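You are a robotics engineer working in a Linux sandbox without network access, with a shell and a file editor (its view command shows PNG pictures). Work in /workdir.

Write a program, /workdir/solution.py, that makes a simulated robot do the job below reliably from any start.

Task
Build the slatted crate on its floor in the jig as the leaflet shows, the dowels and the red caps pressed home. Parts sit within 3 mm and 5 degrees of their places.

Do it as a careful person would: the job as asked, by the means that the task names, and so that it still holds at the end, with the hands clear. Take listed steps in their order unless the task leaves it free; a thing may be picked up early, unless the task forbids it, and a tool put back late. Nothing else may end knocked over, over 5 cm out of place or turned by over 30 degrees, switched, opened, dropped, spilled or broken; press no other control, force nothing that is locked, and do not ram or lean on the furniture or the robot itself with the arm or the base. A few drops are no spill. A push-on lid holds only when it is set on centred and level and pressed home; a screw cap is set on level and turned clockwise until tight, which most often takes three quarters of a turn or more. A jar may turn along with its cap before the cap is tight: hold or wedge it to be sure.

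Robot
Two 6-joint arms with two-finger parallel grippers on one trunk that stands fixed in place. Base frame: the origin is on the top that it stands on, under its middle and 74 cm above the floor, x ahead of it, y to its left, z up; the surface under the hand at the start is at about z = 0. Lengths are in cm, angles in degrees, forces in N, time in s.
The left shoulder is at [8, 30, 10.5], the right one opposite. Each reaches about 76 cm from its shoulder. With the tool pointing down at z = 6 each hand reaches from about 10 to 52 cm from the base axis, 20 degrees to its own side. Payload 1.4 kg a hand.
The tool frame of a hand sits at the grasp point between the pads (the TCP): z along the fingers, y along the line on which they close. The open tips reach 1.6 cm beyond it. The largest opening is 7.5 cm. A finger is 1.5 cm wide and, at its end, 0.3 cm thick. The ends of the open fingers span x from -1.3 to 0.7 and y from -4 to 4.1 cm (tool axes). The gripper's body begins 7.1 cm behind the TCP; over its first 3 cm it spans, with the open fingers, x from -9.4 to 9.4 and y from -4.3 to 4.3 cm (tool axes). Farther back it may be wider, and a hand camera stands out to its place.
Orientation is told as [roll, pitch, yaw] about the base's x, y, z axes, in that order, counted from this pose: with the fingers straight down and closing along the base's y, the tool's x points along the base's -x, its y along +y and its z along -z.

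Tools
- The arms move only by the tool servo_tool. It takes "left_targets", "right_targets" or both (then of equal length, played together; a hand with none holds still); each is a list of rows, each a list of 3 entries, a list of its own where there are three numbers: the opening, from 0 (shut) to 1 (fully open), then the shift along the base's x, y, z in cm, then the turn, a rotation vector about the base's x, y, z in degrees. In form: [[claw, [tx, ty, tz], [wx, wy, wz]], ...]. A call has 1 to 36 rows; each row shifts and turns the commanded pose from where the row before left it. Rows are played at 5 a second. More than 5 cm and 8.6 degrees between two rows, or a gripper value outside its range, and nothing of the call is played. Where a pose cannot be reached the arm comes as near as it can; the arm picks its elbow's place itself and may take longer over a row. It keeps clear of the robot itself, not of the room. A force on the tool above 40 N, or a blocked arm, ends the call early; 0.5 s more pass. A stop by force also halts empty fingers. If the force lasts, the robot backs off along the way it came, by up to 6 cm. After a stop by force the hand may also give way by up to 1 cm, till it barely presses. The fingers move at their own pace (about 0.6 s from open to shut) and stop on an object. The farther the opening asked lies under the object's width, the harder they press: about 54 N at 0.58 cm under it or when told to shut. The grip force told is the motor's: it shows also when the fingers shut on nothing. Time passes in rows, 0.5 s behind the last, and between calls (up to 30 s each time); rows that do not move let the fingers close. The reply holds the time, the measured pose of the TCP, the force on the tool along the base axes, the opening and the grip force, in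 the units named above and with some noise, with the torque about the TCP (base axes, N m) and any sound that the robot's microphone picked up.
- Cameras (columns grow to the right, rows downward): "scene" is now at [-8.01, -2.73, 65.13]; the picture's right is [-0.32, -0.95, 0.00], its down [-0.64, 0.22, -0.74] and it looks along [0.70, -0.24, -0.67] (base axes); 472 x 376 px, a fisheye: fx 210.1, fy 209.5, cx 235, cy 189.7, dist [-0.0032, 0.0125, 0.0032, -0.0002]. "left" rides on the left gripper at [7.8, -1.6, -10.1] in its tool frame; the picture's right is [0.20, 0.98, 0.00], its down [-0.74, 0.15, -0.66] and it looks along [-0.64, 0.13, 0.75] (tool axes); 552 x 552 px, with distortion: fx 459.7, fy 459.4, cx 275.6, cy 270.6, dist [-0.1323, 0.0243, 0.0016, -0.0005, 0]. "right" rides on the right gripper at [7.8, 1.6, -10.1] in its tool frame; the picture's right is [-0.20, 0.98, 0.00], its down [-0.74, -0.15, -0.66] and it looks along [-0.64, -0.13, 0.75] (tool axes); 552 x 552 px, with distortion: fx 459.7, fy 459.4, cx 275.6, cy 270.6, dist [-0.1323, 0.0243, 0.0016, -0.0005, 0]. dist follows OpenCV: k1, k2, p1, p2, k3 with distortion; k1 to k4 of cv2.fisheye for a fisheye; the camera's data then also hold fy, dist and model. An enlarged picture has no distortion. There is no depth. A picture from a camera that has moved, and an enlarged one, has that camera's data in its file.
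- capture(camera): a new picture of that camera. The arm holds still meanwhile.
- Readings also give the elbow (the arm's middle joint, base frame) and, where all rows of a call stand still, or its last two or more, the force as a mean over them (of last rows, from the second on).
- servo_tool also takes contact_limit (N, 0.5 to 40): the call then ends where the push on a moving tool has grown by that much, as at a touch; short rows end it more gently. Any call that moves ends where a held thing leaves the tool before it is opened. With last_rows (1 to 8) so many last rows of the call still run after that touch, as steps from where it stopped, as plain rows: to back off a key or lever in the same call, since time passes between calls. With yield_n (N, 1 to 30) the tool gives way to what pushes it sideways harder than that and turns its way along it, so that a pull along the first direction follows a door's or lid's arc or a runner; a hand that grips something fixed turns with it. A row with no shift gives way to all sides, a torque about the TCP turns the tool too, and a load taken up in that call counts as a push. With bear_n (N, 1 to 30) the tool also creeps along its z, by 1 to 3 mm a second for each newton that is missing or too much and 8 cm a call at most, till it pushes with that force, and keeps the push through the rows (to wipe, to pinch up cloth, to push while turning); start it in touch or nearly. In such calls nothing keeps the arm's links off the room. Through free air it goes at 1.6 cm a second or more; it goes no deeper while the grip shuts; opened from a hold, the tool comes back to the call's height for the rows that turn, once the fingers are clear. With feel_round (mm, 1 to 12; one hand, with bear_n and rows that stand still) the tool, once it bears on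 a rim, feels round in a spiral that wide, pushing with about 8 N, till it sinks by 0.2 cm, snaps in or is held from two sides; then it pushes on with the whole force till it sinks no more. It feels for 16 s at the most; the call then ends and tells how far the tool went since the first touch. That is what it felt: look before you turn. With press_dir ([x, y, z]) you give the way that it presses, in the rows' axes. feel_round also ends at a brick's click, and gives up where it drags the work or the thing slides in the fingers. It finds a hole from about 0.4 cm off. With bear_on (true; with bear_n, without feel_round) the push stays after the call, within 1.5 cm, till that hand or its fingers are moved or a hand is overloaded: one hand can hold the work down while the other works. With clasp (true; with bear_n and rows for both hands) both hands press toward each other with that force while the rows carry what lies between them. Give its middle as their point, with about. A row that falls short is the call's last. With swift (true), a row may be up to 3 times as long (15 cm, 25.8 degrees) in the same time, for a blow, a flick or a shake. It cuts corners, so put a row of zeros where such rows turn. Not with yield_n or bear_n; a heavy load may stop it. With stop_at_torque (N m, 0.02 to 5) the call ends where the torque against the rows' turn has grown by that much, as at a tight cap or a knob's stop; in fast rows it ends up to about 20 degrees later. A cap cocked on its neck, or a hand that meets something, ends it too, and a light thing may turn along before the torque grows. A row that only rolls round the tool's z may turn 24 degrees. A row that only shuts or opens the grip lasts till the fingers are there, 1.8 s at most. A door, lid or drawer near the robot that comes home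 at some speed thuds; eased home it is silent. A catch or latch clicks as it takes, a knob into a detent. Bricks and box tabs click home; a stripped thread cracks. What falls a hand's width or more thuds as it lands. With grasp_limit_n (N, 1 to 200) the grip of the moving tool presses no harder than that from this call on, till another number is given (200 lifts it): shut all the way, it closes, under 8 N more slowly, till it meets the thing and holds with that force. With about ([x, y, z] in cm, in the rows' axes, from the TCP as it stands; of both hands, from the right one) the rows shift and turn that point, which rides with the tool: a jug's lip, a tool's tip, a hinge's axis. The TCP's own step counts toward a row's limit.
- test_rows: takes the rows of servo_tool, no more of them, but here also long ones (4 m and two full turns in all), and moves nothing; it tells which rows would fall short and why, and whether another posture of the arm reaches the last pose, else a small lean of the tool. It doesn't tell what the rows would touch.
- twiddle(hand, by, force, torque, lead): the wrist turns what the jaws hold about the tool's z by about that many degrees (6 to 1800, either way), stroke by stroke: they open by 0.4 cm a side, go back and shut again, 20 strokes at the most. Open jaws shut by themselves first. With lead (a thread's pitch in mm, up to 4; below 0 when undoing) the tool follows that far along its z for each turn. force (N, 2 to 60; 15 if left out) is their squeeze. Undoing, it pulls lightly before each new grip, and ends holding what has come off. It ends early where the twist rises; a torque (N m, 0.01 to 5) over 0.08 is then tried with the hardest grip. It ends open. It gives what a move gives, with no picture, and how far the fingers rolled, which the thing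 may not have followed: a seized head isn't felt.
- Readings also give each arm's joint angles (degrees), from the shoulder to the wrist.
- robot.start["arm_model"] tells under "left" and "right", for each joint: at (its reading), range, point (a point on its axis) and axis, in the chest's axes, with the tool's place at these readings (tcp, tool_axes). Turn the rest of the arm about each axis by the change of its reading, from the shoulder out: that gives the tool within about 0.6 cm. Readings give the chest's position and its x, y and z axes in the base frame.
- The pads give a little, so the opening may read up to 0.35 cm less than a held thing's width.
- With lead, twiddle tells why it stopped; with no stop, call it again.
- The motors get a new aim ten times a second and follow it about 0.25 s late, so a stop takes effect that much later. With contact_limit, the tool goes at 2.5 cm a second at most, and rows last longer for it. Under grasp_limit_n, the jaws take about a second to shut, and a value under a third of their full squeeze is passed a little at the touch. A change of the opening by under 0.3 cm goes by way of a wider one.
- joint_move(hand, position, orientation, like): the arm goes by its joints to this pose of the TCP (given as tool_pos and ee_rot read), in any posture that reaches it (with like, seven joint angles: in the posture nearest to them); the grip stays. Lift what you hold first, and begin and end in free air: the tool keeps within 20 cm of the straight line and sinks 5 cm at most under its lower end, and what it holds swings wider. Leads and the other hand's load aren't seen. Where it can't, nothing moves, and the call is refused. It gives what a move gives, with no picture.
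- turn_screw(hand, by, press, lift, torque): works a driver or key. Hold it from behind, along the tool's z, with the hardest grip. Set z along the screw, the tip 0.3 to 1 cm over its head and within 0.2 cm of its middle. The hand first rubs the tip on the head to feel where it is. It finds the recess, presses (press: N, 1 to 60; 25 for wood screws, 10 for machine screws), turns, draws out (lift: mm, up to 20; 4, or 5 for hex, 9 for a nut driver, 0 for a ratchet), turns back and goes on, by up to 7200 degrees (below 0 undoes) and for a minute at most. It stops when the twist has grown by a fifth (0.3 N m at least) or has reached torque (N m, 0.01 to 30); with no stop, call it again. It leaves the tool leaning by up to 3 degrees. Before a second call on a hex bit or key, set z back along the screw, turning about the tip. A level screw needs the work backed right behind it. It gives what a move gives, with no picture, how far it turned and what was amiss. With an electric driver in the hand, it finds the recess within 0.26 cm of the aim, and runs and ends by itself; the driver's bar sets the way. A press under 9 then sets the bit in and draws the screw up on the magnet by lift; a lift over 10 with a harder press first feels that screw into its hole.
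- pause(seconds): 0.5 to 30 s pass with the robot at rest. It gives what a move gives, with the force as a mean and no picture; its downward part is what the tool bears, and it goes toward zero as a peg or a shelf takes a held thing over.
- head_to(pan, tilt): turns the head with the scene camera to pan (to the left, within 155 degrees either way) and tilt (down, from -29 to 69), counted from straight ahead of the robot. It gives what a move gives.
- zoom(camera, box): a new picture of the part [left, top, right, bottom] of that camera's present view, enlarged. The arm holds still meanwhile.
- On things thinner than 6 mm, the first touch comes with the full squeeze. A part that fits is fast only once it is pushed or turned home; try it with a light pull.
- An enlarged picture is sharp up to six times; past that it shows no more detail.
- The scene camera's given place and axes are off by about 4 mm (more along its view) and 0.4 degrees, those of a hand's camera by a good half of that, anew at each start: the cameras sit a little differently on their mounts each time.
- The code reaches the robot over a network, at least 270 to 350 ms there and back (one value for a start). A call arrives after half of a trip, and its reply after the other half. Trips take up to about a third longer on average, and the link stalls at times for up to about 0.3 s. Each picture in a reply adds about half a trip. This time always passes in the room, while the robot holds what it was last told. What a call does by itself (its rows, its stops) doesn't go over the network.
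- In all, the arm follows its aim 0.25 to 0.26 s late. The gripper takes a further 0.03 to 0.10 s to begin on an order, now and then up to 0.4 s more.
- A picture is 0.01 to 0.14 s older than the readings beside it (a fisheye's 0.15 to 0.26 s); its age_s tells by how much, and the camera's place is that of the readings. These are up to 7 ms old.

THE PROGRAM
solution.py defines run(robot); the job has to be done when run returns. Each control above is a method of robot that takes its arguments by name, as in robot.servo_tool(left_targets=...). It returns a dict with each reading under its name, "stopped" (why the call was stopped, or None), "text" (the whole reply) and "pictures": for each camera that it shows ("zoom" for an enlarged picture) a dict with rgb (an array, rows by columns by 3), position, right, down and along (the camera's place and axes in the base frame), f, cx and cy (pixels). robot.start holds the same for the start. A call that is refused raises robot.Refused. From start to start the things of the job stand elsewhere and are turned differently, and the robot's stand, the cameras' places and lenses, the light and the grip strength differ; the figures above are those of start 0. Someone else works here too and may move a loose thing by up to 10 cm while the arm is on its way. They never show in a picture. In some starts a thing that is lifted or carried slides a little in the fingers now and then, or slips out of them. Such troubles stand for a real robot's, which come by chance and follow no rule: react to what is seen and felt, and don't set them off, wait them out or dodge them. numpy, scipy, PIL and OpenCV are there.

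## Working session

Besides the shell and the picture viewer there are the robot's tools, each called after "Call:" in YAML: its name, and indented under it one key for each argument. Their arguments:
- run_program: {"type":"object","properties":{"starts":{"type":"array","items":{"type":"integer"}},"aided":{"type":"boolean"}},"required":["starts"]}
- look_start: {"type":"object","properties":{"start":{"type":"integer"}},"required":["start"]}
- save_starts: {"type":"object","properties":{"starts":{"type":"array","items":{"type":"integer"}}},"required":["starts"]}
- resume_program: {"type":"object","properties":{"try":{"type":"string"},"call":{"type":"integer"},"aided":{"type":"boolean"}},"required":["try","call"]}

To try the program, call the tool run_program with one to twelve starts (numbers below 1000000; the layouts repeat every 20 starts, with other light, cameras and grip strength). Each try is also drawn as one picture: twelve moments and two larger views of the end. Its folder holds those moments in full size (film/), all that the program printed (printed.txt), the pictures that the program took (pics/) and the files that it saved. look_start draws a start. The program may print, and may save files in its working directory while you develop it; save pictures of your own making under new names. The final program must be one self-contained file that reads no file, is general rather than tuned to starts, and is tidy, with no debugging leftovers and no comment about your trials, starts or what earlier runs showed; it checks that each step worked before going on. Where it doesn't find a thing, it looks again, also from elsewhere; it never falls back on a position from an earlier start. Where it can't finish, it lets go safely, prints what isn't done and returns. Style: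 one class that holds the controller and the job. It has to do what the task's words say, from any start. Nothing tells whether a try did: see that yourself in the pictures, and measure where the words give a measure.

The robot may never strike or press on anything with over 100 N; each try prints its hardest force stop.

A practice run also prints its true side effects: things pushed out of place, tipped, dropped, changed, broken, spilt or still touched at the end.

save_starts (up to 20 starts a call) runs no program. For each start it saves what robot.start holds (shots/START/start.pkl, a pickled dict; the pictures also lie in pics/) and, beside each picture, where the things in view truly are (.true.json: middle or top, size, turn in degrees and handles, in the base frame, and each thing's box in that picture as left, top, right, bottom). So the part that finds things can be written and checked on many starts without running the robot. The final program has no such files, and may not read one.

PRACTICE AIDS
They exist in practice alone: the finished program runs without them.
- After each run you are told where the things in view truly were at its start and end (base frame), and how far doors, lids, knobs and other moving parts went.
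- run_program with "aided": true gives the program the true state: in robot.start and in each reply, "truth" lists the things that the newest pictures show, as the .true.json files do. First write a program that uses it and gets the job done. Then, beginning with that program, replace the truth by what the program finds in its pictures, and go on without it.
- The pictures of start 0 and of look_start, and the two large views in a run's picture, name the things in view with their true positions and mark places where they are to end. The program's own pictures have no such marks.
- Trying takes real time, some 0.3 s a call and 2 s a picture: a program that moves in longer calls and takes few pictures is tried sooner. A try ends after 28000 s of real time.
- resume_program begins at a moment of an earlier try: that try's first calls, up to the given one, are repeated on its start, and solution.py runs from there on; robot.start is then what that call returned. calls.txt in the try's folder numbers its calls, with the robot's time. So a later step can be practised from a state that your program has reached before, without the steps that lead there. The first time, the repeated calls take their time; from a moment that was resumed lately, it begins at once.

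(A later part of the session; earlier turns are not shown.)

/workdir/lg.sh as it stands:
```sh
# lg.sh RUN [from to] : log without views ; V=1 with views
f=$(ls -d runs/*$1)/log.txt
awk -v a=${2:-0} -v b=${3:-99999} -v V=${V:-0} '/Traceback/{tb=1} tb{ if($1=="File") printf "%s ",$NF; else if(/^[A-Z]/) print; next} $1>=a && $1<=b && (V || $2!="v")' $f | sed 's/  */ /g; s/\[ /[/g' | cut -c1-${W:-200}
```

Call:
run_program:
  starts: [303,304,305,306,308,309,311,313,314,315,318,319]
  aided: true

```text
start 303: the program ran to its end; ended at 1875 s after 1258 calls; force stops 6, the hardest at 55 N; side effects: none; picture: runs/022_start303/film.png
truly, at the start (base frame, cm): long drilled slat middle [25.9, 33.9, 0.8], turned -85.0 degrees; long drilled slat middle [37.9, 28.3, 0.8], turned -89.0 degrees; short drilled slat middle [18.7, -22.9, 0.8], turned 171.0 degrees; short drilled slat middle [48.5, -26.0, 0.8], turned -91.0 degrees; green slat middle [15.9, 23.3, 0.8], turned -85.0 degrees; green slat middle [43.7, 30.3, 0.8], turned -94.0 degrees; short drilled slat middle [13.5, -1.9, 0.8], turned -58.0 degrees; short drilled slat middle [37.3, -27.1, 0.8], turned -117.0 degrees; long drilled slat middle [50.2, 30.2, 0.8], turned -91.0 degrees; long drilled slat middle [32.4, 33.7, 0.8], turned -89.0 degrees; crate handle middle [35.3, -46.5, 2.3], turned -179.0 degrees; crate handle middle [57.1, -20.4, 2.3], turned 119.0 degrees; corner dowel middle [33.8, -41.0, 6.8], turned -90.0 degrees; corner dowel middle [38.8, -41.0, 6.8], turned -90.0 degrees; dowel cap middle [20.6, -15.2, 1.1], turned -36.0 degrees; dowel cap middle [4.8, -17.8, 1.1], turned 25.0 degrees
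truly, at the end (base frame, cm): long drilled slat middle [29.2, -0.1, 10.0], turned 90.0 degrees; long drilled slat middle [41.2, 0.0, 3.6], turned -90.0 degrees; short drilled slat middle [35.2, -10.1, 5.2], turned -180.0 degrees; short drilled slat middle [35.2, -10.1, 8.4], turned -180.0 degrees; green slat middle [41.2, -0.1, 6.8], turned -90.0 degrees; green slat middle [29.2, -0.1, 6.8], turned 90.0 degrees; short drilled slat middle [35.1, 9.9, 5.2], turned 0.0 degrees; short drilled slat middle [35.1, 9.9, 8.4], turned 0.0 degrees; long drilled slat middle [41.2, -0.1, 10.0], turned 90.0 degrees; long drilled slat middle [29.2, -0.1, 3.6], turned 90.0 degrees; crate handle middle [35.1, 9.9, 13.1], turned -180.0 degrees; crate handle middle [35.2, -10.1, 13.1], turned -179.0 degrees; corner dowel middle [29.2, -10.1, 7.4], turned 1.0 degrees; dowel cap middle [41.3, -10.1, 13.5], turned -135.0 degrees; dowel cap middle [29.2, 9.9, 13.5], turned 40.0 degrees; dowel cap middle [4.8, -17.8, 1.1], turned 25.0 degrees
Stopped because the right arm stopped (stopped in row 5 (right hand): the force on the tool passed its limit at 48 N (the readings are from after the stop) (hand on the robot's body); the commanded pose is now the measured one). Not done: cap.
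done calls 1258 pics 437 real 3057 cpu 59 left 1

start 304: the program ran to its end; ended at 2078 s after 1254 calls; force stops 5, the hardest at 50 N; side effects: none; picture: runs/022_start304/film.png
truly, at the start (base frame, cm): long drilled slat middle [1.1, 47.4, 0.8], turned -36.0 degrees; long drilled slat middle [33.5, 53.0, 0.8], turned -85.0 degrees; short drilled slat middle [19.9, -4.3, 0.8], turned -118.0 degrees; short drilled slat middle [48.2, -16.8, 0.8], turned 178.0 degrees; green slat middle [17.2, 50.7, 0.8], turned -96.0 degrees; green slat middle [40.4, 57.5, 0.8], turned -88.0 degrees; short drilled slat middle [7.6, -12.8, 0.8], turned 76.0 degrees; short drilled slat middle [35.6, -1.4, 0.8], turned -95.0 degrees; long drilled slat middle [44.8, 55.0, 0.8], turned -90.0 degrees; long drilled slat middle [25.0, 56.4, 0.8], turned -89.0 degrees; crate handle middle [10.5, 10.7, 2.3], turned 166.0 degrees; crate handle middle [52.4, 12.5, 2.3], turned 132.0 degrees; corner dowel middle [18.8, -16.0, 6.8], turned -90.0 degrees; corner dowel middle [23.8, -16.0, 6.8], turned -90.0 degrees; corner dowel middle [28.8, -16.0, 6.8], turned -90.0 degrees; corner dowel middle [33.8, -16.0, 6.8], turned -90.0 degrees
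truly, at the end (base frame, cm): long drilled slat middle [24.4, 24.9, 3.6], turned 90.0 degrees; long drilled slat middle [36.3, 24.9, 10.0], turned 90.0 degrees; short drilled slat middle [30.3, 34.9, 8.4], turned 0.0 degrees; short drilled slat middle [30.4, 14.9, 8.4], turned -180.0 degrees; green slat middle [36.4, 24.9, 6.8], turned 90.0 degrees; green slat middle [24.3, 24.9, 6.8], turned 90.0 degrees; short drilled slat middle [30.3, 34.9, 5.2], turned -180.0 degrees; short drilled slat middle [30.4, 14.9, 5.2], turned 0.0 degrees; long drilled slat middle [24.3, 24.9, 10.0], turned 90.0 degrees; long drilled slat middle [36.4, 24.9, 3.6], turned 90.0 degrees; crate handle middle [30.3, 34.9, 13.1], turned 180.0 degrees; crate handle middle [30.4, 14.9, 13.1], turned -180.0 degrees; dowel cap middle [36.4, 14.9, 13.5], turned 125.0 degrees; dowel cap middle [24.4, 14.9, 13.5], turned -13.0 degrees; dowel cap middle [36.3, 34.9, 13.5], turned 174.0 degrees; dowel cap middle [24.3, 34.9, 13.5], turned 106.0 degrees
The crate is built.
done calls 1254 pics 480 real 4072 cpu 60 left 0

start 305: the program ran to its end; ended at 1732 s after 1059 calls; force stops 0; side effects: none; picture: runs/022_start305/film.png
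truly, at the start (base frame, cm): long drilled slat middle [14.9, 6.2, 0.8], turned -84.0 degrees; long drilled slat middle [38.2, 15.6, 0.8], turned 91.0 degrees; short drilled slat middle [9.6, -43.8, 0.8], turned -27.0 degrees; short drilled slat middle [29.5, -45.1, 0.8], turned 72.0 degrees; green slat middle [27.1, 12.3, 0.8], turned -87.0 degrees; green slat middle [43.9, 11.0, 0.8], turned -94.0 degrees; short drilled slat middle [3.9, -56.0, 0.8], turned -155.0 degrees; short drilled slat middle [37.0, -46.3, 0.8], turned -86.0 degrees; long drilled slat middle [48.8, 1.5, 0.8], turned -90.0 degrees; long drilled slat middle [32.6, 9.7, 0.8], turned -90.0 degrees; crate handle middle [15.3, -23.5, 2.3], turned -102.0 degrees; crate handle middle [51.8, -43.8, 2.3], turned 27.0 degrees; corner dowel middle [23.8, -61.0, 6.8], turned -90.0 degrees; corner dowel middle [28.8, -61.0, 6.8], turned -90.0 degrees; corner dowel middle [33.8, -61.0, 6.8], turned -90.0 degrees; corner dowel middle [38.8, -61.0, 6.8], turned -90.0 degrees
truly, at the end (base frame, cm): long drilled slat middle [41.2, -20.0, 3.6], turned -90.0 degrees; long drilled slat middle [29.1, -20.0, 10.0], turned 90.0 degrees; short drilled slat middle [35.2, -10.0, 5.2], turned 0.0 degrees; short drilled slat middle [35.2, -30.0, 8.4], turned 180.0 degrees; green slat middle [41.2, -20.0, 6.8], turned -90.0 degrees; green slat middle [29.2, -20.0, 6.8], turned -90.0 degrees; short drilled slat middle [35.2, -10.0, 8.4], turned 0.0 degrees; short drilled slat middle [35.2, -30.0, 5.2], turned 0.0 degrees; long drilled slat middle [41.2, -20.0, 10.0], turned -90.0 degrees; long drilled slat middle [29.2, -20.1, 3.6], turned -90.0 degrees; crate handle middle [35.2, -30.0, 13.1], turned -180.0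 degrees; crate handle middle [35.2, -10.0, 13.1], turned 0.0 degrees; dowel cap middle [29.2, -30.0, 13.5], turned 92.0 degrees; dowel cap middle [41.2, -30.0, 13.5], turned 12.0 degrees; dowel cap middle [41.2, -10.0, 13.5], turned 101.0 degrees; dowel cap middle [29.2, -10.0, 13.5], turned 177.0 degrees
The crate is built.
done calls 1059 pics 455 real 2928 cpu 58 left 0

start 306: the program ran to its end; ended at 1866 s after 1135 calls; force stops 0; side effects: none; picture: runs/022_start306/film.png
truly, at the start (base frame, cm): long drilled slat middle [13.4, 50.9, 0.8], turned 86.0 degrees; long drilled slat middle [39.2, 48.8, 0.8], turned -93.0 degrees; short drilled slat middle [28.9, -6.9, 0.8], turned -64.0 degrees; short drilled slat middle [54.6, 12.9, 0.8], turned -45.0 degrees; green slat middle [23.4, 50.9, 0.8], turned -85.0 degrees; green slat middle [44.9, 47.2, 0.8], turned -95.0 degrees; short drilled slat middle [64.1, -3.9, 0.8], turned -70.0 degrees; short drilled slat middle [38.1, -6.1, 0.8], turned -90.0 degrees; long drilled slat middle [50.5, 43.5, 0.8], turned -92.0 degrees; long drilled slat middle [33.0, 51.9, 0.8], turned -93.0 degrees; crate handle middle [15.8, 1.6, 2.3], turned 85.0 degrees; crate handle middle [55.4, -19.8, 2.3], turned -163.0 degrees; corner dowel middle [23.8, -21.0, 6.8], turned -90.0 degrees; corner dowel middle [28.8, -21.0, 6.8], turned -90.0 degrees; corner dowel middle [33.8, -21.0, 6.8], turned -90.0 degrees; corner dowel middle [38.8, -21.0, 6.8], turned -90.0 degrees
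truly, at the end (base frame, cm): long drilled slat middle [41.2, 20.0, 3.6], turned -90.0 degrees; long drilled slat middle [41.2, 19.9, 10.0], turned 90.0 degrees; short drilled slat middle [35.2, 29.9, 5.2], turned 0.0 degrees; short drilled slat middle [35.2, 29.9, 8.4], turned 0.0 degrees; green slat middle [41.2, 20.0, 6.8], turned 90.0 degrees; green slat middle [29.2, 19.9, 6.8], turned 90.0 degrees; short drilled slat middle [35.2, 9.9, 8.4], turned 0.0 degrees; short drilled slat middle [35.2, 9.9, 5.2], turned 0.0 degrees; long drilled slat middle [29.2, 19.9, 10.0], turned 90.0 degrees; long drilled slat middle [29.2, 20.0, 3.6], turned 90.0 degrees; crate handle middle [35.1, 29.9, 13.1], turned 180.0 degrees; crate handle middle [35.1, 9.9, 13.1], turned 180.0 degrees; dowel cap middle [41.2, 9.9, 13.5], turned -125.0 degrees; dowel cap middle [29.2, 9.9, 13.5], turned 148.0 degrees; dowel cap middle [29.2, 29.9, 13.5], turned -67.0 degrees; dowel cap middle [41.2, 29.9, 13.5], turned 141.0 degrees
The crate is built.
done calls 1135 pics 468 real 3176 cpu 63 left 0

start 308: the program ran to its end; ended at 1668 s after 1066 calls; force stops 0; side effects: none; picture: runs/022_start308/film.png
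truly, at the start (base frame, cm): long drilled slat middle [15.1, 60.6, 0.8], turned 45.0 degrees; long drilled slat middle [39.2, 61.6, 0.8], turned -91.0 degrees; short drilled slat middle [27.3, 4.7, 0.8], turned 105.0 degrees; short drilled slat middle [56.5, -11.9, 0.8], turned 117.0 degrees; green slat middle [27.4, 62.3, 0.8], turned -89.0 degrees; green slat middle [44.4, 60.8, 0.8], turned -91.0 degrees; short drilled slat middle [15.4, -6.8, 0.8], turned 81.0 degrees; short drilled slat middle [41.1, 5.1, 0.8], turned 66.0 degrees; long drilled slat middle [49.5, 60.2, 0.8], turned -91.0 degrees; long drilled slat middle [33.5, 63.6, 0.8], turned -85.0 degrees; crate handle middle [33.3, 3.0, 2.3], turned -90.0 degrees; crate handle middle [56.0, 12.1, 2.3], turned -100.0 degrees; corner dowel middle [23.8, -11.0, 6.8], turned -90.0 degrees; corner dowel middle [28.8, -11.0, 6.8], turned -90.0 degrees; corner dowel middle [33.8, -11.0, 6.8], turned -90.0 degrees; corner dowel middle [38.8, -11.0, 6.8], turned -90.0 degrees
truly, at the end (base frame, cm): long drilled slat middle [41.3, 29.9, 3.6], turned 90.0 degrees; long drilled slat middle [41.3, 30.0, 10.0], turned 90.0 degrees; short drilled slat middle [35.2, 20.0, 5.2], turned 180.0 degrees; short drilled slat middle [35.2, 19.9, 8.4], turned 180.0 degrees; green slat middle [41.2, 29.9, 6.8], turned -90.0 degrees; green slat middle [29.2, 29.9, 6.8], turned 90.0 degrees; short drilled slat middle [35.3, 39.9, 5.2], turned -180.0 degrees; short drilled slat middle [35.2, 40.0, 8.4], turned 180.0 degrees; long drilled slat middle [29.3, 30.0, 10.0], turned 90.0 degrees; long drilled slat middle [29.2, 30.0, 3.6], turned 90.0 degrees; crate handle middle [35.2, 40.0, 13.1], turned 0.0 degrees; crate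 handle middle [35.2, 19.9, 13.1], turned 0.0 degrees; corner dowel middle [29.2, 20.0, 7.4], turned -71.0 degrees; dowel cap middle [29.2, 40.0, 13.5], turned -18.0 degrees; dowel cap middle [15.7, 29.4, 1.1], turned 31.0 degrees; dowel cap middle [41.2, 40.0, 13.5], turned 97.0 degrees
Stopped because the left arm stopped (out of reach). Not done: cap.
done calls 1066 pics 426 real 2707 cpu 54 left 1

start 309: the program ran to its end; ended at 2258 s after 1412 calls; force stops 0; side effects: none; picture: runs/022_start309/film.png
truly, at the start (base frame, cm): long drilled slat middle [19.5, 57.8, 0.8], turned -88.0 degrees; long drilled slat middle [36.6, 61.0, 0.8], turned -82.0 degrees; short drilled slat middle [58.7, 2.1, 0.8], turned 49.0 degrees; short drilled slat middle [58.2, 15.2, 0.8], turned -18.0 degrees; green slat middle [0.8, 48.8, 0.8], turned -64.0 degrees; green slat middle [44.3, 64.0, 0.8], turned -96.0 degrees; short drilled slat middle [10.1, -12.5, 0.8], turned 93.0 degrees; short drilled slat middle [12.4, 15.0, 0.8], turned -118.0 degrees; long drilled slat middle [49.9, 61.2, 0.8], turned -91.0 degrees; long drilled slat middle [27.1, 59.4, 0.8], turned 104.0 degrees; crate handle middle [31.6, 3.5, 2.3], turned -119.0 degrees; crate handle middle [56.6, 23.0, 2.3], turned 6.0 degrees; corner dowel middle [23.8, -11.0, 6.8], turned -90.0 degrees; corner dowel middle [28.8, -11.0, 6.8], turned -90.0 degrees; corner dowel middle [33.8, -11.0, 6.8], turned -90.0 degrees; corner dowel middle [38.8, -11.0, 6.8], turned -90.0 degrees
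truly, at the end (base frame, cm): long drilled slat middle [41.3, 30.0, 3.6], turned 90.0 degrees; long drilled slat middle [29.3, 30.0, 10.0], turned 90.0 degrees; short drilled slat middle [35.4, 19.9, 8.4], turned 0.0 degrees; short drilled slat middle [35.3, 40.0, 8.4], turned 0.0 degrees; green slat middle [41.3, 30.0, 6.8], turned -90.0 degrees; green slat middle [29.3, 29.9, 6.8], turned 90.0 degrees; short drilled slat middle [35.3, 40.0, 5.2], turned -179.0 degrees; short drilled slat middle [35.4, 20.0, 5.2], turned 1.0 degrees; long drilled slat middle [41.3, 29.9, 10.0], turned -90.0 degrees; long drilled slat middle [29.3, 30.0, 3.6], turned -90.0 degrees; crate handle middle [35.2, 40.0, 13.1], turned 0.0 degrees; crate handle middle [35.3, 19.9, 13.1], turned 0.0 degrees; corner dowel middle [29.3, 19.9, 7.4], turned -74.0 degrees; dowel cap middle [41.3, 40.0, 13.5], turned 117.0 degrees; dowel cap middle [29.3, 39.9, 13.5], turned 38.0 degrees; dowel cap middle [13.9, 28.0, 1.1], turned -140.0 degrees
Stopped because no cap can be reached. Not done: cap.
done calls 1412 pics 523 real 4397 cpu 67 left 1

start 311: the program ran to its end; ended at 1871 s after 1129 calls; force stops 0; side effects: none; picture: runs/022_start311/film.png
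truly, at the start (base frame, cm): long drilled slat middle [23.1, 30.0, 0.8], turned -89.0 degrees; long drilled slat middle [38.0, 32.7, 0.8], turned -84.0 degrees; short drilled slat middle [54.1, -24.7, 0.8], turned 3.0 degrees; short drilled slat middle [49.7, -38.7, 0.8], turned 67.0 degrees; green slat middle [27.8, 30.0, 0.8], turned -90.0 degrees; green slat middle [43.8, 29.3, 0.8], turned -91.0 degrees; short drilled slat middle [20.8, -26.1, 0.8], turned 10.0 degrees; short drilled slat middle [26.7, -19.6, 0.8], turned 178.0 degrees; long drilled slat middle [49.5, 24.5, 0.8], turned -92.0 degrees; long drilled slat middle [32.2, 33.1, 0.8], turned 92.0 degrees; crate handle middle [55.4, -11.6, 2.3], turned 179.0 degrees; crate handle middle [61.5, -5.0, 2.3], turned 10.0 degrees; corner dowel middle [33.8, -41.0, 6.8], turned -90.0 degrees; corner dowel middle [38.8, -41.0, 6.8], turned -90.0 degrees; dowel cap middle [4.8, 14.1, 1.1], turned -15.0 degrees; dowel cap middle [20.3, -7.9, 1.1], turned 44.0 degrees
truly, at the end (base frame, cm): long drilled slat middle [29.2, 0.1, 10.0], turned 90.0 degrees; long drilled slat middle [41.2, 0.0, 10.0], turned -90.0 degrees; short drilled slat middle [35.2, -10.0, 5.2], turned 0.0 degrees; short drilled slat middle [35.2, -10.0, 8.4], turned 0.0 degrees; green slat middle [29.2, 0.0, 6.8], turned 90.0 degrees; green slat middle [41.2, 0.0, 6.8], turned 90.0 degrees; short drilled slat middle [35.2, 10.0, 8.4], turned 180.0 degrees; short drilled slat middle [35.2, 10.1, 5.2], turned -180.0 degrees; long drilled slat middle [29.2, 0.0, 3.6], turned -90.0 degrees; long drilled slat middle [41.2, 0.1, 3.6], turned -90.0 degrees; crate handle middle [35.2, -10.0, 13.1], turned 180.0 degrees; crate handle middle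 [35.2, 10.0, 13.1], turned 0.0 degrees; dowel cap middle [29.2, 10.0, 13.5], turned 45.0 degrees; dowel cap middle [41.2, 10.0, 13.5], turned 90.0 degrees; dowel cap middle [29.2, -10.0, 13.5], turned 3.0 degrees; dowel cap middle [41.2, -10.0, 13.5], turned -32.0 degrees
The crate is built.
done calls 1129 pics 449 real 3017 cpu 59 left 0

start 313: the program ran to its end; ended at 1661 s after 1021 calls; force stops 0; side effects: parquet tray leaflet was pushed out of place; picture: runs/022_start313/film.png
truly, at the start (base frame, cm): long drilled slat middle [10.1, 54.6, 0.8], turned -100.0 degrees; long drilled slat middle [38.5, 58.6, 0.8], turned -89.0 degrees; short drilled slat middle [35.0, 5.3, 0.8], turned 102.0 degrees; short drilled slat middle [46.3, 7.0, 0.8], turned 90.0 degrees; green slat middle [27.7, 61.1, 0.8], turned -92.0 degrees; green slat middle [45.0, 58.1, 0.8], turned -93.0 degrees; short drilled slat middle [19.2, 9.6, 0.8], turned 117.0 degrees; short drilled slat middle [58.5, 15.0, 0.8], turned 144.0 degrees; long drilled slat middle [50.5, 60.4, 0.8], turned -90.0 degrees; long drilled slat middle [33.1, 64.2, 0.8], turned -89.0 degrees; crate handle middle [37.4, -14.9, 2.3], turned 5.0 degrees; crate handle middle [51.9, -5.9, 2.3], turned 167.0 degrees; corner dowel middle [23.8, -11.0, 6.8], turned -90.0 degrees; corner dowel middle [28.8, -11.0, 6.8], turned -90.0 degrees; corner dowel middle [33.8, -11.0, 6.8], turned -90.0 degrees; corner dowel middle [38.8, -11.0, 6.8], turned -90.0 degrees
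truly, at the end (base frame, cm): long drilled slat middle [41.2, 29.9, 3.6], turned 90.0 degrees; long drilled slat middle [41.1, 30.0, 10.0], turned 90.0 degrees; short drilled slat middle [35.2, 19.9, 5.2], turned 180.0 degrees; short drilled slat middle [35.2, 39.9, 8.4], turned 180.0 degrees; green slat middle [41.2, 29.9, 6.8], turned 90.0 degrees; green slat middle [29.2, 29.9, 6.8], turned 90.0 degrees; short drilled slat middle [35.2, 40.0, 5.2], turned 180.0 degrees; short drilled slat middle [35.1, 20.0, 8.4], turned 180.0 degrees; long drilled slat middle [29.1, 29.9, 10.0], turned -90.0 degrees; long drilled slat middle [29.2, 29.9, 3.6], turned 90.0 degrees; crate handle middle [35.1, 20.0, 13.1], turned 0.0 degrees; crate handle middle [35.2, 39.9, 13.1], turned -180.0 degrees; dowel cap middle [41.2, 39.9, 13.5], turned -172.0 degrees; dowel cap middle [29.2, 19.9, 13.5], turned -138.0 degrees; dowel cap middle [41.2, 19.9, 13.5], turned 119.0 degrees; dowel cap middle [29.2, 39.9, 13.5], turned -144.0 degrees
The crate is built.
done calls 1021 pics 430 real 2835 cpu 48 left 0

start 314: the program ran to its end; ended at 2178 s after 1546 calls; force stops 1, the hardest at 40 N; side effects: none; picture: runs/022_start314/film.png
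truly, at the start (base frame, cm): long drilled slat middle [19.0, 60.7, 0.8], turned -143.0 degrees; long drilled slat middle [39.6, 48.8, 0.8], turned -92.0 degrees; short drilled slat middle [27.9, -9.2, 0.8], turned -94.0 degrees; short drilled slat middle [39.8, -7.4, 0.8], turned 40.0 degrees; green slat middle [22.2, 21.5, 0.8], turned 95.0 degrees; green slat middle [44.3, 50.0, 0.8], turned -90.0 degrees; short drilled slat middle [4.5, -18.5, 0.8], turned 167.0 degrees; short drilled slat middle [55.1, -15.7, 0.8], turned 85.0 degrees; long drilled slat middle [49.1, 55.5, 0.8], turned -88.0 degrees; long drilled slat middle [33.2, 52.2, 0.8], turned -86.0 degrees; crate handle middle [11.8, 7.5, 2.3], turned -117.0 degrees; crate handle middle [63.5, 2.2, 2.3], turned 138.0 degrees; corner dowel middle [23.8, -21.0, 6.8], turned -90.0 degrees; corner dowel middle [28.8, -21.0, 6.8], turned -90.0 degrees; corner dowel middle [33.8, -21.0, 6.8], turned -90.0 degrees; corner dowel middle [38.8, -21.0, 6.8], turned -90.0 degrees
truly, at the end (base frame, cm): long drilled slat middle [41.2, 19.9, 3.6], turned 90.0 degrees; long drilled slat middle [41.2, 20.0, 10.0], turned 90.0 degrees; short drilled slat middle [35.3, 30.0, 5.2], turned 0.0 degrees; short drilled slat middle [35.2, 9.9, 5.2], turned 0.0 degrees; green slat middle [41.2, 20.0, 6.8], turned 90.0 degrees; green slat middle [29.2, 20.0, 6.8], turned 90.0 degrees; short drilled slat middle [35.2, 30.0, 8.4], turned 0.0 degrees; short drilled slat middle [35.1, 10.0, 8.4], turned 0.0 degrees; long drilled slat middle [29.1, 20.1, 10.0], turned 90.0 degrees; long drilled slat middle [29.2, 20.0, 3.6], turned 90.0 degrees; crate handle middle [35.2, 30.0, 13.1], turned 0.0 degrees; crate handle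 middle [35.1, 10.0, 13.1], turned 180.0 degrees; corner dowel middle [29.2, 10.0, 7.4], turned -45.0 degrees; dowel cap middle [29.2, 30.0, 13.5], turned -175.0 degrees; dowel cap middle [41.2, 30.0, 13.5], turned -58.0 degrees; dowel cap middle [13.2, 32.3, 1.1], turned -13.0 degrees
A dowel slipped from the left hand.
A long slat slipped from the left hand.
Stopped because no cap can be reached. Not done: cap.
done calls 1546 pics 498 real 3757 cpu 75 left 1

start 315: the program ran to its end; ended at 1097 s after 754 calls; force stops 0; side effects: none; picture: runs/022_start315/film.png
truly, at the start (base frame, cm): long drilled slat middle [11.7, 14.3, 0.8], turned 8.0 degrees; long drilled slat middle [38.1, 8.9, 0.8], turned -90.0 degrees; short drilled slat middle [25.3, -38.7, 0.8], turned 151.0 degrees; short drilled slat middle [56.8, -22.3, 0.8], turned 177.0 degrees; green slat middle [27.3, 12.1, 0.8], turned -87.0 degrees; green slat middle [43.0, 10.7, 0.8], turned -90.0 degrees; short drilled slat middle [5.2, -43.6, 0.8], turned 159.0 degrees; short drilled slat middle [60.4, -35.1, 0.8], turned 72.0 degrees; long drilled slat middle [48.9, 9.2, 0.8], turned -85.0 degrees; long drilled slat middle [33.8, 9.2, 0.8], turned -92.0 degrees; crate handle middle [58.6, -60.7, 2.3], turned -179.0 degrees; crate handle middle [40.6, -44.3, 2.3], turned -96.0 degrees; corner dowel middle [23.8, -61.0, 6.8], turned -90.0 degrees; corner dowel middle [28.8, -61.0, 6.8], turned -90.0 degrees; corner dowel middle [33.8, -61.0, 6.8], turned -90.0 degrees; dowel cap middle [17.2, -21.1, 1.1], turned 177.0 degrees
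truly, at the end (base frame, cm): long drilled slat middle [29.2, -20.1, 3.6], turned 90.0 degrees; long drilled slat middle [38.1, 8.9, 0.8], turned -90.0 degrees; short drilled slat middle [35.2, -10.0, 5.2], turned 180.0 degrees; short drilled slat middle [35.2, -30.0, 5.2], turned 180.0 degrees; green slat middle [41.2, -20.0, 6.8], turned -90.0 degrees; green slat middle [29.3, -20.0, 6.8], turned -90.0 degrees; short drilled slat middle [35.2, -10.0, 8.4], turned 180.0 degrees; short drilled slat middle [69.7, -36.8, 0.8], turned 86.0 degrees; long drilled slat middle [48.9, 9.2, 0.8], turned -85.0 degrees; long drilled slat middle [41.2, -20.0, 3.6], turned -90.0 degrees; crate handle middle [58.6, -60.7, 2.3], turned -179.0 degrees; crate handle middle [40.6, -44.3, 2.3], turned -96.0 degrees; corner dowel middle [41.2, -10.0, 7.4], turned 0.0 degrees; corner dowel middle [41.2, -30.0, 7.4], turned -30.0 degrees; corner dowel middle [29.2, -10.0, 7.4], turned 0.0 degrees; corner dowel middle [29.2, -30.0, 7.4], turned -45.0 degrees
Stopped because no short slat can be reached. Not done: short slat, long slat, long slat, handle, handle, cap, cap, cap, cap.
done calls 754 pics 263 real 1625 cpu 39 left 9

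start 318: the program ran to its end; ended at 1780 s after 1101 calls; force stops 0; side effects: none; picture: runs/022_start318/film.png
truly, at the start (base frame, cm): long drilled slat middle [22.1, 35.1, 0.8], turned 87.0 degrees; long drilled slat middle [40.9, 31.3, 0.8], turned -88.0 degrees; short drilled slat middle [53.0, -40.2, 0.8], turned 20.0 degrees; short drilled slat middle [60.2, -22.3, 0.8], turned -110.0 degrees; green slat middle [27.7, 34.6, 0.8], turned -91.0 degrees; green slat middle [46.1, 27.3, 0.8], turned 90.0 degrees; short drilled slat middle [20.8, -22.2, 0.8], turned 86.0 degrees; short drilled slat middle [35.3, -22.8, 0.8], turned -80.0 degrees; long drilled slat middle [49.8, 30.0, 0.8], turned -90.0 degrees; long drilled slat middle [32.4, 34.9, 0.8], turned -89.0 degrees; crate handle middle [16.9, -42.9, 2.3], turned -97.0 degrees; crate handle middle [57.4, -5.8, 2.3], turned -161.0 degrees; corner dowel middle [33.8, -41.0, 6.8], turned -90.0 degrees; corner dowel middle [38.8, -41.0, 6.8], turned -90.0 degrees; dowel cap middle [13.6, -12.9, 1.1], turned 149.0 degrees; dowel cap middle [9.0, -12.9, 1.1], turned 91.0 degrees
truly, at the end (base frame, cm): long drilled slat middle [29.2, -0.1, 3.6], turned -90.0 degrees; long drilled slat middle [41.2, -0.1, 10.0], turned -90.0 degrees; short drilled slat middle [35.2, -10.0, 5.2], turned 0.0 degrees; short drilled slat middle [35.2, 9.9, 8.4], turned -180.0 degrees; green slat middle [41.2, -0.1, 6.8], turned 90.0 degrees; green slat middle [29.2, -0.1, 6.8], turned 90.0 degrees; short drilled slat middle [35.2, 9.9, 5.2], turned 180.0 degrees; short drilled slat middle [35.1, -10.1, 8.4], turned -180.0 degrees; long drilled slat middle [29.2, -0.1, 10.0], turned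 -90.0 degrees; long drilled slat middle [41.2, 0.0, 3.6], turned 90.0 degrees; crate handle middle [35.2, 9.9, 13.1], turned 0.0 degrees; crate handle middle [35.2, -10.1, 13.1], turned 180.0 degrees; dowel cap middle [41.2, 9.9, 13.5], turned -166.0 degrees; dowel cap middle [29.2, 9.9, 13.5], turned -178.0 degrees; dowel cap middle [41.2, -10.1, 13.5], turned -20.0 degrees; dowel cap middle [29.2, -10.1, 13.5], turned 34.0 degrees
The crate is built.
done calls 1101 pics 442 real 2976 cpu 59 left 0

start 319: the program ran to its end; ended at 1773 s after 1426 calls; force stops 4, the hardest at 47 N; side effects: none; picture: runs/022_start319/film.png
truly, at the start (base frame, cm): long drilled slat middle [16.7, 60.8, 0.8], turned 68.0 degrees; long drilled slat middle [38.7, 69.8, 0.8], turned 96.0 degrees; short drilled slat middle [25.0, 2.5, 0.8], turned -94.0 degrees; short drilled slat middle [61.1, -6.0, 0.8], turned -123.0 degrees; green slat middle [29.1, 59.7, 0.8], turned -90.0 degrees; green slat middle [44.3, 60.0, 0.8], turned -90.0 degrees; short drilled slat middle [12.3, -5.1, 0.8], turned -127.0 degrees; short drilled slat middle [41.5, 14.3, 0.8], turned 0.0 degrees; long drilled slat middle [49.4, 43.8, 0.8], turned 95.0 degrees; long drilled slat middle [33.3, 60.0, 0.8], turned -90.0 degrees; crate handle middle [35.1, 3.0, 2.3], turned -76.0 degrees; crate handle middle [48.2, -10.5, 2.3], turned -86.0 degrees; corner dowel middle [23.8, -11.0, 6.8], turned -90.0 degrees; corner dowel middle [28.8, -11.0, 6.8], turned -90.0 degrees; corner dowel middle [33.8, -11.0, 6.8], turned -90.0 degrees; corner dowel middle [38.8, -11.0, 6.8], turned -90.0 degrees
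truly, at the end (base frame, cm): long drilled slat middle [41.2, 30.1, 3.6], turned 90.0 degrees; long drilled slat middle [29.2, 30.0, 10.0], turned 90.0 degrees; short drilled slat middle [35.2, 40.1, 5.2], turned 0.0 degrees; short drilled slat middle [35.1, 20.1, 8.4], turned 180.0 degrees; green slat middle [41.2, 30.1, 6.8], turned -90.0 degrees; green slat middle [29.2, 30.1, 6.8], turned -90.0 degrees; short drilled slat middle [35.2, 20.1, 5.2], turned 0.0 degrees; short drilled slat middle [35.2, 40.1, 8.4], turned 0.0 degrees; long drilled slat middle [41.1, 30.1, 10.0], turned 90.0 degrees; long drilled slat middle [29.2, 30.0, 3.6], turned -90.0 degrees; crate handle middle [35.2, 40.1, 13.1], turned 0.0 degrees; crate handle middle [35.1, 20.1, 13.1], turned 0.0 degrees; corner dowel middle [29.2, 20.1, 7.4], turned -75.0 degrees; dowel cap middle [41.2, 40.1, 13.5], turned 62.0 degrees; dowel cap middle [12.7, 24.4, 1.1], turned -132.0 degrees; dowel cap middle [29.2, 40.1, 13.5], turned 57.0 degrees
Stopped because no cap can be reached. Not done: cap.
done calls 1426 pics 418 real 2990 cpu 57 left 1
```

```bash
cd /workdir
for r in 303 304 305 306 308 309 311 313 314 315 318 319; do echo == $r; W=210 sh lg.sh 022_start$r | grep -E "SETBACK|set_down|locate" | cut -c1-230 | head -24; done
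```

```text
== 303
288 SETBACK the dowel lies askew in the fingers @ fit deliver insert check_load
306 SETBACK the dowel lies askew in the fingers @ fit deliver insert check_load
1021 SETBACK the left arm stopped (out of reach) @ fit deliver fetch pick glide follow play play
1097 SETBACK the right arm stopped (stopped in row 5 (right hand): the force on the tool passed its limit at 51 N (the readings are from after the stop) (hand on the robot's body); the commanded pose is now the
1123 SETBACK the left arm stopped (out of reach) @ fit deliver fetch pick glide follow play play
1130 SETBACK the robot's own body is in the way @ fit deliver fetch pick
1155 SETBACK the right arm stopped (stopped in row 6 (right hand): the force on the tool passed its limit at 44 N (the readings are from after the stop) (hand on the robot's body); the commanded pose is now the
1185 SETBACK the right arm stopped (stopped in row 7 (right hand): the force on the tool passed its limit at 44 N (the readings are from after the stop) (hand on the robot's body); the commanded pose is now the
1203 SETBACK the right arm stopped (stopped in row 5 (right hand): the force on the tool passed its limit at 55 N (the readings are from after the stop) (hand on the robot's body); the commanded pose is now the
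1233 SETBACK the right arm stopped (stopped in row 8 (right hand): the force on the tool passed its limit at 42 N (the readings are from after the stop) (hand on the robot's body); the commanded pose is now the
1255 SETBACK the right arm stopped (stopped in row 5 (right hand): the force on the tool passed its limit at 48 N (the readings are from after the stop) (hand on the robot's body); the commanded pose is now the
== 304
96 SETBACK the right arm stopped (stopped in row 36 (right hand): the force on the tool passed its limit at 40 N (the readings are from after the stop); the commanded pose is now the measured one) @ fit deliver
100 SETBACK the right arm stopped (stopped in row 6 (right hand): the force on the tool passed its limit at 46 N (the readings are from after the stop); the commanded pose is now the measured one) @ fit deliver
104 SETBACK the right arm stopped (stopped in row 7 (right hand): the force on the tool passed its limit at 40 N (the readings are from after the stop); the commanded pose is now the measured one) @ fit deliver
108 SETBACK the right arm stopped (stopped in row 7 (right hand): the force on the tool passed its limit at 40 N (the readings are from after the stop); the commanded pose is now the measured one) @ fit deliver
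714 SETBACK the left arm stopped (stopped in row 8 (left hand): the force on the tool passed its limit at 50 N (the readings are from after the stop); the commanded pose is now the measured one) @ fit drive_hom
861 SETBACK the handle isn't where it was @ fit deliver fetch pick check_lying
861 locate handle [52.4 12.5 0.8]
867 located handle 89.61421461756318 [48.6 5.5 0.8] [-0.6 0.8 -0. ] [-0. -0. 1.] 0.576971702812017
== 305
390 set_down right
836 SETBACK the handle lies askew in the fingers @ fit deliver bring watch check_load
== 306
1045 SETBACK the cap isn't where it was @ fit deliver fetch pick check_lying
1045 locate cap [15.5 33.3 -0. ]
1054 located cap 16.142432714044055 [15.6 33.3 -0.2] [1. 0. 0.] [-0. -0. 1.] 0.3282311514660813
1060 SETBACK the robot's own body is in the way @ fit deliver fetch pick
== 308
970 SETBACK the left arm stopped (out of reach) @ fit deliver fetch pick glide follow play
983 SETBACK the left arm stopped (out of reach) @ fit deliver fetch pick glide follow play
996 SETBACK the left arm stopped (out of reach) @ fit deliver fetch pick glide follow play
1011 SETBACK the left arm stopped (out of reach) @ fit deliver fetch pick glide follow play
1024 SETBACK the left arm stopped (out of reach) @ fit deliver fetch pick glide follow play
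1037 SETBACK the left arm stopped (out of reach) @ fit deliver fetch pick glide follow play
1050 SETBACK the left arm stopped (out of reach) @ fit deliver fetch pick glide follow play
1063 SETBACK the left arm stopped (out of reach) @ fit deliver fetch pick glide follow play
== 309
541 SETBACK the green slat won't line up @ fit deliver thread insert line_up
602 SETBACK the green slat won't line up @ fit deliver thread insert line_up
655 SETBACK the green slat won't line up @ fit deliver thread insert line_up
656 locate long [36.6 61. 0.8]
670 SETBACK the left arm stopped (out of reach) @ fit deliver thread insert line_up glide follow play
730 SETBACK the green slat won't line up @ fit deliver thread insert line_up
982 locate long [36.6 61. 0.8]
988 located long 83.4032780479398 [36.7 61. 0.8] [0.1 -1. 0. ] [-0. -0. 1.] 0.5348729222818981
1256 SETBACK the robot's own body is in the way @ fit deliver fetch pick
1278 SETBACK no cap can be reached @ fit deliver fetch
1300 SETBACK no cap can be reached @ fit deliver fetch
1322 SETBACK no cap can be reached @ fit deliver fetch
1344 SETBACK no cap can be reached @ fit deliver fetch
1366 SETBACK no cap can be reached @ fit deliver fetch
1388 SETBACK no cap can be reached @ fit deliver fetch
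1410 SETBACK no cap can be reached @ fit deliver fetch
== 311
273 SETBACK the dowel lies askew in the fingers @ fit deliver insert check_load
290 SETBACK the dowel lies askew in the fingers @ fit deliver insert check_load
321 locate long [38.1 32.8 0.8]
327 located long 68.20120861152634 [38.1 32.8 0.8] [0.1 -1. 0. ] [-0. -0. 1.] 0.5370925221433882
332 SETBACK the long slat isn't where it was @ fit deliver fetch pick check_lying
332 locate long [23.2 30. 0.8]
337 located long 66.74113338781225 [15.8 33.7 0.8] [0. -1. -0.] [-0. -0. 1.] 0.5600011125544264
775 SETBACK the robot's own body is in the way @ fit deliver fetch pick
== 313
== 314
163 SETBACK the left arm stopped (stopped in row 24 (left hand): the held thing left the tool; the commanded pose is now the measured one) @ fit deliver bring travel go_along follow play
166 locate dowel [29.3 30. 4.2]
170 located dowel 46.15273234362683 [45.5 27.9 9.3] [-0.6 0.3 -0.7] [0.6 -0.3 -0.7] 1.2145435980846675
175 located dowel 15.522325363905274 [29.6 22. 3.7] [0.2 -0.2 -1. ] [-0.6 0.7 -0.3] -0.7032875119120092
188 SETBACK the dowel has moved @ fit deliver fetch pick check_lying
433 SETBACK the left arm stopped (stopped in row 14 (left hand): the held thing left the tool; the commanded pose is now the measured one) @ fit deliver bring travel go_along follow play
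436 locate long [34.5 42.6 14.1]
442 located long 75.21362247083552 [33.8 46.3 0.8] [0.3 1. 0. ] [0. -0. 1.] 0.22481317238478482
712 SETBACK the left arm stopped (stopped in row 6 (left hand): the force on the tool passed its limit at 40 N (the readings are from after the stop); the commanded pose is now the measured one) @ fit deliver b
719 SETBACK the short slat lies askew in the fingers @ fit deliver bring watch check_load
831 SETBACK the short slat won't line up @ fit deliver thread insert line_up
1291 SETBACK no cap can be reached @ fit deliver fetch
1327 SETBACK no cap can be reached @ fit deliver fetch
1363 SETBACK no cap can be reached @ fit deliver fetch
1399 SETBACK no cap can be reached @ fit deliver fetch
1435 SETBACK no cap can be reached @ fit deliver fetch
1471 SETBACK no cap can be reached @ fit deliver fetch
1507 SETBACK no cap can be reached @ fit deliver fetch
1543 SETBACK no cap can be reached @ fit deliver fetch
== 315
747 SETBACK the short slat isn't where it was @ fit deliver fetch pick check_lying
747 locate short [60.3 -35.3 0.8]
753 located short 82.26458052395242 [69.6 -37. 0.7] [-0.1 -1. -0. ] [-0. 0. 1.] 0.5152527091911513
753 SETBACK no short slat can be reached @ fit deliver fetch
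753 SETBACK no short slat can be reached @ fit deliver fetch
753 SETBACK no short slat can be reached @ fit deliver fetch
753 SETBACK no short slat can be reached @ fit deliver fetch
753 SETBACK no short slat can be reached @ fit deliver fetch
753 SETBACK no short slat can be reached @ fit deliver fetch
753 SETBACK no short slat can be reached @ fit deliver fetch
== 318
396 SETBACK the short slat isn't where it was @ fit deliver fetch pick check_lying
396 locate short [20.7 -22.4 0.8]
401 located short 59.994646285137 [18.4 -17.2 0.8] [0.1 1. -0. ] [0. 0. 1.] 0.5666030508874993
== 319
102 SETBACK the right arm stopped (stopped in row 5 (right hand): the force on the tool passed its limit at 42 N (the readings are from after the stop); the commanded pose is now the measured one) @ fit deliver
106 SETBACK the right arm stopped (stopped in row 7 (right hand): the force on the tool passed its limit at 47 N (the readings are from after the stop); the commanded pose is now the measured one) @ fit deliver
110 SETBACK the right arm stopped (stopped in row 7 (right hand): the force on the tool passed its limit at 43 N (the readings are from after the stop); the commanded pose is now the measured one) @ fit deliver
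114 SETBACK the right arm stopped (stopped in row 9 (right hand): the force on the tool passed its limit at 40 N (the readings are from after the stop); the commanded pose is now the measured one) @ fit deliver
153 SETBACK the right arm stopped (out of reach) @ fit deliver fetch pick make_way park travel go_along follow play
374 locate long [38.7 69.9 0.8]
380 located long 86.78640505179997 [38.8 69.9 0.8] [0.1 -1. -0. ] [-0. -0. 1.] 0.5507372874125206
599 set_down right
976 SETBACK the robot's own body is in the way @ fit deliver fetch pick
1040 SETBACK no cap can be reached @ fit deliver fetch
1104 SETBACK no cap can be reached @ fit deliver fetch
1168 SETBACK no cap can be reached @ fit deliver fetch
1232 SETBACK no cap can be reached @ fit deliver fetch
1296 SETBACK no cap can be reached @ fit deliver fetch
1360 SETBACK no cap can be reached @ fit deliver fetch
1424 SETBACK no cap can be reached @ fit deliver fetch
```

```bash
cd /workdir; cat src/e_grips.py; grep -n -A14 "def stand_balls\|def own_balls\|def arm_solid\|def arm_balls" src/*.py | cut -d- -f3- | cut -c1-170; grep -n -A32 "^def gripper" src/*.py | cut -d- -f3-
```

```text
# ---------------------------------------------------------------- ways to hold the parts
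# A hold is the pose of the tool in the frame of the part.

TIP_CLEARANCE = 0.3
PRESS_PITCH = 10.4 * DEG                                          # a push straight down then runs through the wrist
PITCHES = np.array([-25, -15, -5, 3, 10, 15, 20, 25, 30, 35, 40]) * DEG


def skimming(T, gap, level):
    """The tool pose moved up or down until its lowest fingertip is just clear of a level."""
    return shifted(T, (level + TIP_CLEARANCE - carry(T, gripper("left", gap).tips)[:, 2].min()) * EZ)


def middle_of(shape):
    return (shape.hull.min(0) + shape.hull.max(0)) / 2


def is_fallen(shape, T):
    """Whether a part in this pose lies on its side or on its head."""
    return T[2, 2] < (abs(T[2, 1]) if shape.reach else 0.7)


def width_in(shape, hold):
    return round(np.ptp(shape.hull[:, 2 if abs(hold[2, 1]) > 0.7 else 1]), 1)


def holds(shape, T):
    """The holds of a part that lies in this pose, each with its cost, the best first."""
    found = fallen_holds(shape, T) if is_fallen(shape, T) else upright_holds(shape)
    return sorted(found, key=lambda entry: entry[0])


def upright_holds(shape):
    for pitch in np.r_[PITCHES, np.array([46, 53, 60]) * DEG] if shape.name == "dowel" else PITCHES:
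        cost = abs(pitch - PRESS_PITCH) / (20 * DEG)
        if shape.name == "dowel":
            for extra, height in ((0, 8.2), (0.7, 10.3)):
                yield 2 * min(cost, 0.75 + cost / 4) + extra, aimed((0, 0, height), 0, pitch)
        elif shape.name == "cap":
            yield 2 * cost, skimming(aimed((-math.sin(pitch), 0, 0), 0, pitch), 2.4, 0.1)
        else:
            for along in np.arange(-shape.reach, shape.reach + 1, 2):
                T = aimed((along - math.sin(pitch), 0, 0), 0, pitch)
                yield cost + (along / 3.5) ** 2, skimming(T, 2.4, -SLAT_THICK / 2)


def fallen_holds(shape, T):
    """Holds from above on a fallen part. They cost the less, the more they come from its top."""
    if shape.reach:
        length, up = EX, max((EY, -EY, -EZ), key=lambda axis: T[2, :3] @ axis)
    elif T[2, 2] < -0.7:
        length, up = EX, -EZ
    else:
        length, up = EZ, unit(T[2, :3] * [1, 1, 0])
    for way, pitch in itertools.product((length, -length), np.r_[-40 * DEG, -33 * DEG, PITCHES]):
        lying = pose(np.array([way, np.cross(up, way), up]).T, middle_of(shape))
        half = carry(inverse(lying), shape.hull).max(0)
        for along in {"dowel": (-4.2, -2.5, 0, 2.5, 4.2), "cap": (0,)}.get(shape.name, (-2.5, 0, 2.5)):
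            tool = aimed((along - math.sin(pitch), 0, 0), 0, pitch)
            hold = lying @ skimming(tool, 2.4, -half[2] - 0.22 * (shape.name == "dowel"))
            if shape.name == "dowel":
                yield 5 - abs(along) / 2 + 2 * hold[2, 2] * np.sign(along * way[2]), hold
            else:
                yield 3 + abs(along) / 3 + 3 * hold[2, 2] + abs(pitch - PRESS_PITCH) / 2, hold


def alike(shape, T):
    """The poses in which a part, with the same side up, looks as in this one."""
    count = 2 if shape.reach else 24
    return [T @ hinge(2, 2 * math.pi * k / count) for k in range(count)]


def turned_over(shape, T):
    return T @ hinge(0, math.pi, 2 * middle_of(shape))


def grasps(shape, T, hold, skews):
    """Tool poses, with their costs, from which the fingers close to about this hold.

    A bar may be taken with the tool rolled or skewed; it then turns between the closing pads.
    """
    poses = [T] if is_fallen(shape, T) and T[2, 2] > -0.7 else alike(shape, T)
    found = [(0.0, U @ hold) for U in poses]
    if is_fallen(shape, T):
        length = T[:3, 0 if shape.reach else 2]
        pads = carry(T @ hold, EZ)
        level = carry(T @ hold, gripper("left", 2.4).tips)[:, 2].min() - TIP_CLEARANCE
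        for roll in (-16, -8, 8, 16):
            tool = pose(turn(length * roll * DEG), pads) @ shifted(T @ hold, -pads)
            found.append((abs(roll) / 6, skimming(tool, width_in(shape, hold) + 1.2, level)))
    elif shape.reach:
        for U, roll, skew in itertools.product(poses, (-17, -12, -6, 6, 12, 17), skews):
            lean = hinge(2, skew * DEG, hold[:3, 3] + hold[:3, 2]) @ hinge(0, roll * DEG)
            tool = skimming(lean @ pose(hold[:3, :3], -hold[:3, 2]), 7.0 if skew else 3.6, -SLAT_THICK / 2)
            found.append((abs(roll) / 6 + abs(skew) / 6, U @ tool))
    return found


def letting_go(shape, hold):
    """The pose over the table's origin in which to let go of a part: as upright as the hand's bulk allows."""
    axis, body = unit(np.cross(EZ, hold[:3, 2])), gripper("left", width_in(shape, hold) + 1.0)
    if shape.reach:
        axis = np.sign(axis) * (np.abs(axis) == np.abs(axis).max())
    poses = [pose(turn(axis * tilt * DEG)) for tilt in range(0, 180, 3)]
    for T in [hinge(1, 90 * DEG) @ hinge(2, -heading(hold[:3, 2]))] if shape.name == "dowel" else poses:
        level = min(carry(T, shape.hull)[:, 2].min(), carry(T @ hold, body.tips)[:, 2].min())
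        if carry(T @ hold, body.bulges)[:, 2].min() > level + 0.6 + 4 * (1 - T[2, 2]).clip(0, 0.2):
            break
    return shifted(T, -carry(T, middle_of(shape)) * [1, 1, 0] - level * EZ)


def strain(arm, q):
    """The cost of a posture near the joints' stops, with a stretched elbow or with a twisted wrist."""
    return (max(0.0, 1.6 - joint_room(arm, q) / (5 * DEG)) + max(0.0, 3.2 - q[2] / (20 * DEG))
            + abs(q[4] - math.pi / 2) + abs(q[5]) / 2)


def bar_pose(shape, here, there, end, roll=0.0):
    """The pose of a bar whose hole at this end opens underneath at here, the other toward there."""
    x = unit(here - there) * end
    y = unit(np.cross(EZ, x))
    R = turn(roll * x) @ np.array([x, y, np.cross(x, y)]).T
    return pose(R, here - R @ (end * shape.reach, 0, -SLAT_THICK / 2))


def upright(T, p):
    """The pose at p that differs least from T while its z axis points up."""
    axis = np.cross(T[:3, 2], EZ)
    return pose(turn(unit(axis) * math.atan2(size(axis), T[2, 2])) @ T[:3, :3], p)
src/a_geo.py:310:def arm_solid(links):
    return np.concatenate([placed(solid, T) for solid, T in zip(LINK_SOLIDS, links)])


src/a_geo.py:314:def arm_balls(arm, links):
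    """Balls that cover an arm: five for its upper arm, then the rest."""
    spans = [(1, (0, 0, 0), (0, 0, 21), 5, 3.7), (2, (0, 0, 0), (-6, 0, 6), 3, 5.5),
             (2, (-6, 0, 10), (-6, 0, 24.5), 5, 4.2), (3, (-6, 0, 7), (0, 0, 7), 3, 4),
             (6, (-4.4, 0, -14), (-4.4, 0, -8), 3, 4), (6, (-7.5, 0, -7), (-1.5, 0, -7), 3, 5.5),
             (6, (-2, 0, -3), (0, 0, 0), 2, 4), (6, (1, 0, -11.5), (8.6, -1.8 * SIDE[arm.hand], -11), 3, 2.3)]
    return np.concatenate([balls_at(carry(links[k], np.linspace(a, b, n)), r) for k, a, b, n, r in spans])


src/a_geo.py:323:def own_balls(links):
    """Balls that cover the upper arm and the elbow, which the arm's own hand can meet."""
    return np.r_[balls_at(carry(links[1], np.outer(np.arange(0, 26, 3.5), EZ)), 3.3),
                 balls_at(carry(links[2], np.outer((0.1, 0.3, 0.5), FOREARM_END)), 4.0)]


@lru_cache(maxsize=None)
src/a_geo.py:330:def stand_balls():
    """Balls that cover the arms' base plates and the mast of the scene camera."""
    plates = [lattice((-2.7, -9, 1), (2.7, 9, 1), 1.4) + foot for foot in FOOT.values()]
    columns = [lattice((0, 0, 3), (0, 0, 7), 2) + foot for foot in FOOT.values()]
    return np.r_[balls_at(np.concatenate(plates + [circle(20) * 4.3 + EZ]), 1.1),
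                 balls_at(np.concatenate(columns + [np.linspace((0, 0, 3), (-13, 0, 60), 20)]), 3.6)]

src/a_geo.py:296:def gripper(hand, gap):
    """The hand's solid in the tool frame, and the points of it that can lie lowest."""
    side = -SIDE[hand]
    finger = placed(FINGER_SOLID, pose(p=(0, gap / 2, 0)))
    camera = corners((-1.35, -1.35, -2.7), (1.35, 1.35, 0.05))
    strut = placed(block((1, -0.6, -12.7), (12.5, 0.6, -10.7)), hinge(2, side * 0.137, (-4.4, 0, 0)))
    solid = np.r_[finger, finger * [1, -1, 1, 1], PALM_SOLID, strut,
                  placed(block(camera[0], camera[-1]), CAMERA_MOUNT[hand])]
    tips = corners((-0.7, -gap / 2 - 0.28, 1.65), (0.65, gap / 2 + 0.28, 1.65))[::2]
    wide = max(4.5, gap / 2 + 2)
    bulges = np.r_[corners((-9.8, -wide, -9.2), (0.8, wide, -5.1)), carry(CAMERA_MOUNT[hand], camera)]
    return Record(solid=solid, tips=tips, bulges=bulges)


def arm_solid(links):
    return np.concatenate([placed(solid, T) for solid, T in zip(LINK_SOLIDS, links)])


def arm_balls(arm, links):
    """Balls that cover an arm: five for its upper arm, then the rest."""
    spans = [(1, (0, 0, 0), (0, 0, 21), 5, 3.7), (2, (0, 0, 0), (-6, 0, 6), 3, 5.5),
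             (2, (-6, 0, 10), (-6, 0, 24.5), 5, 4.2), (3, (-6, 0, 7), (0, 0, 7), 3, 4),
             (6, (-4.4, 0, -14), (-4.4, 0, -8), 3, 4), (6, (-7.5, 0, -7), (-1.5, 0, -7), 3, 5.5),
             (6, (-2, 0, -3), (0, 0, 0), 2, 4), (6, (1, 0, -11.5), (8.6, -1.8 * SIDE[arm.hand], -11), 3, 2.3)]
    return np.concatenate([balls_at(carry(links[k], np.linspace(a, b, n)), r) for k, a, b, n, r in spans])


def own_balls(links):
    """Balls that cover the upper arm and the elbow, which the arm's own hand can meet."""
    return np.r_[balls_at(carry(links[1], np.outer(np.arange(0, 26, 3.5), EZ)), 3.3),
                 balls_at(carry(links[2], np.outer((0.1, 0.3, 0.5), FOREARM_END)), 4.0)]
```

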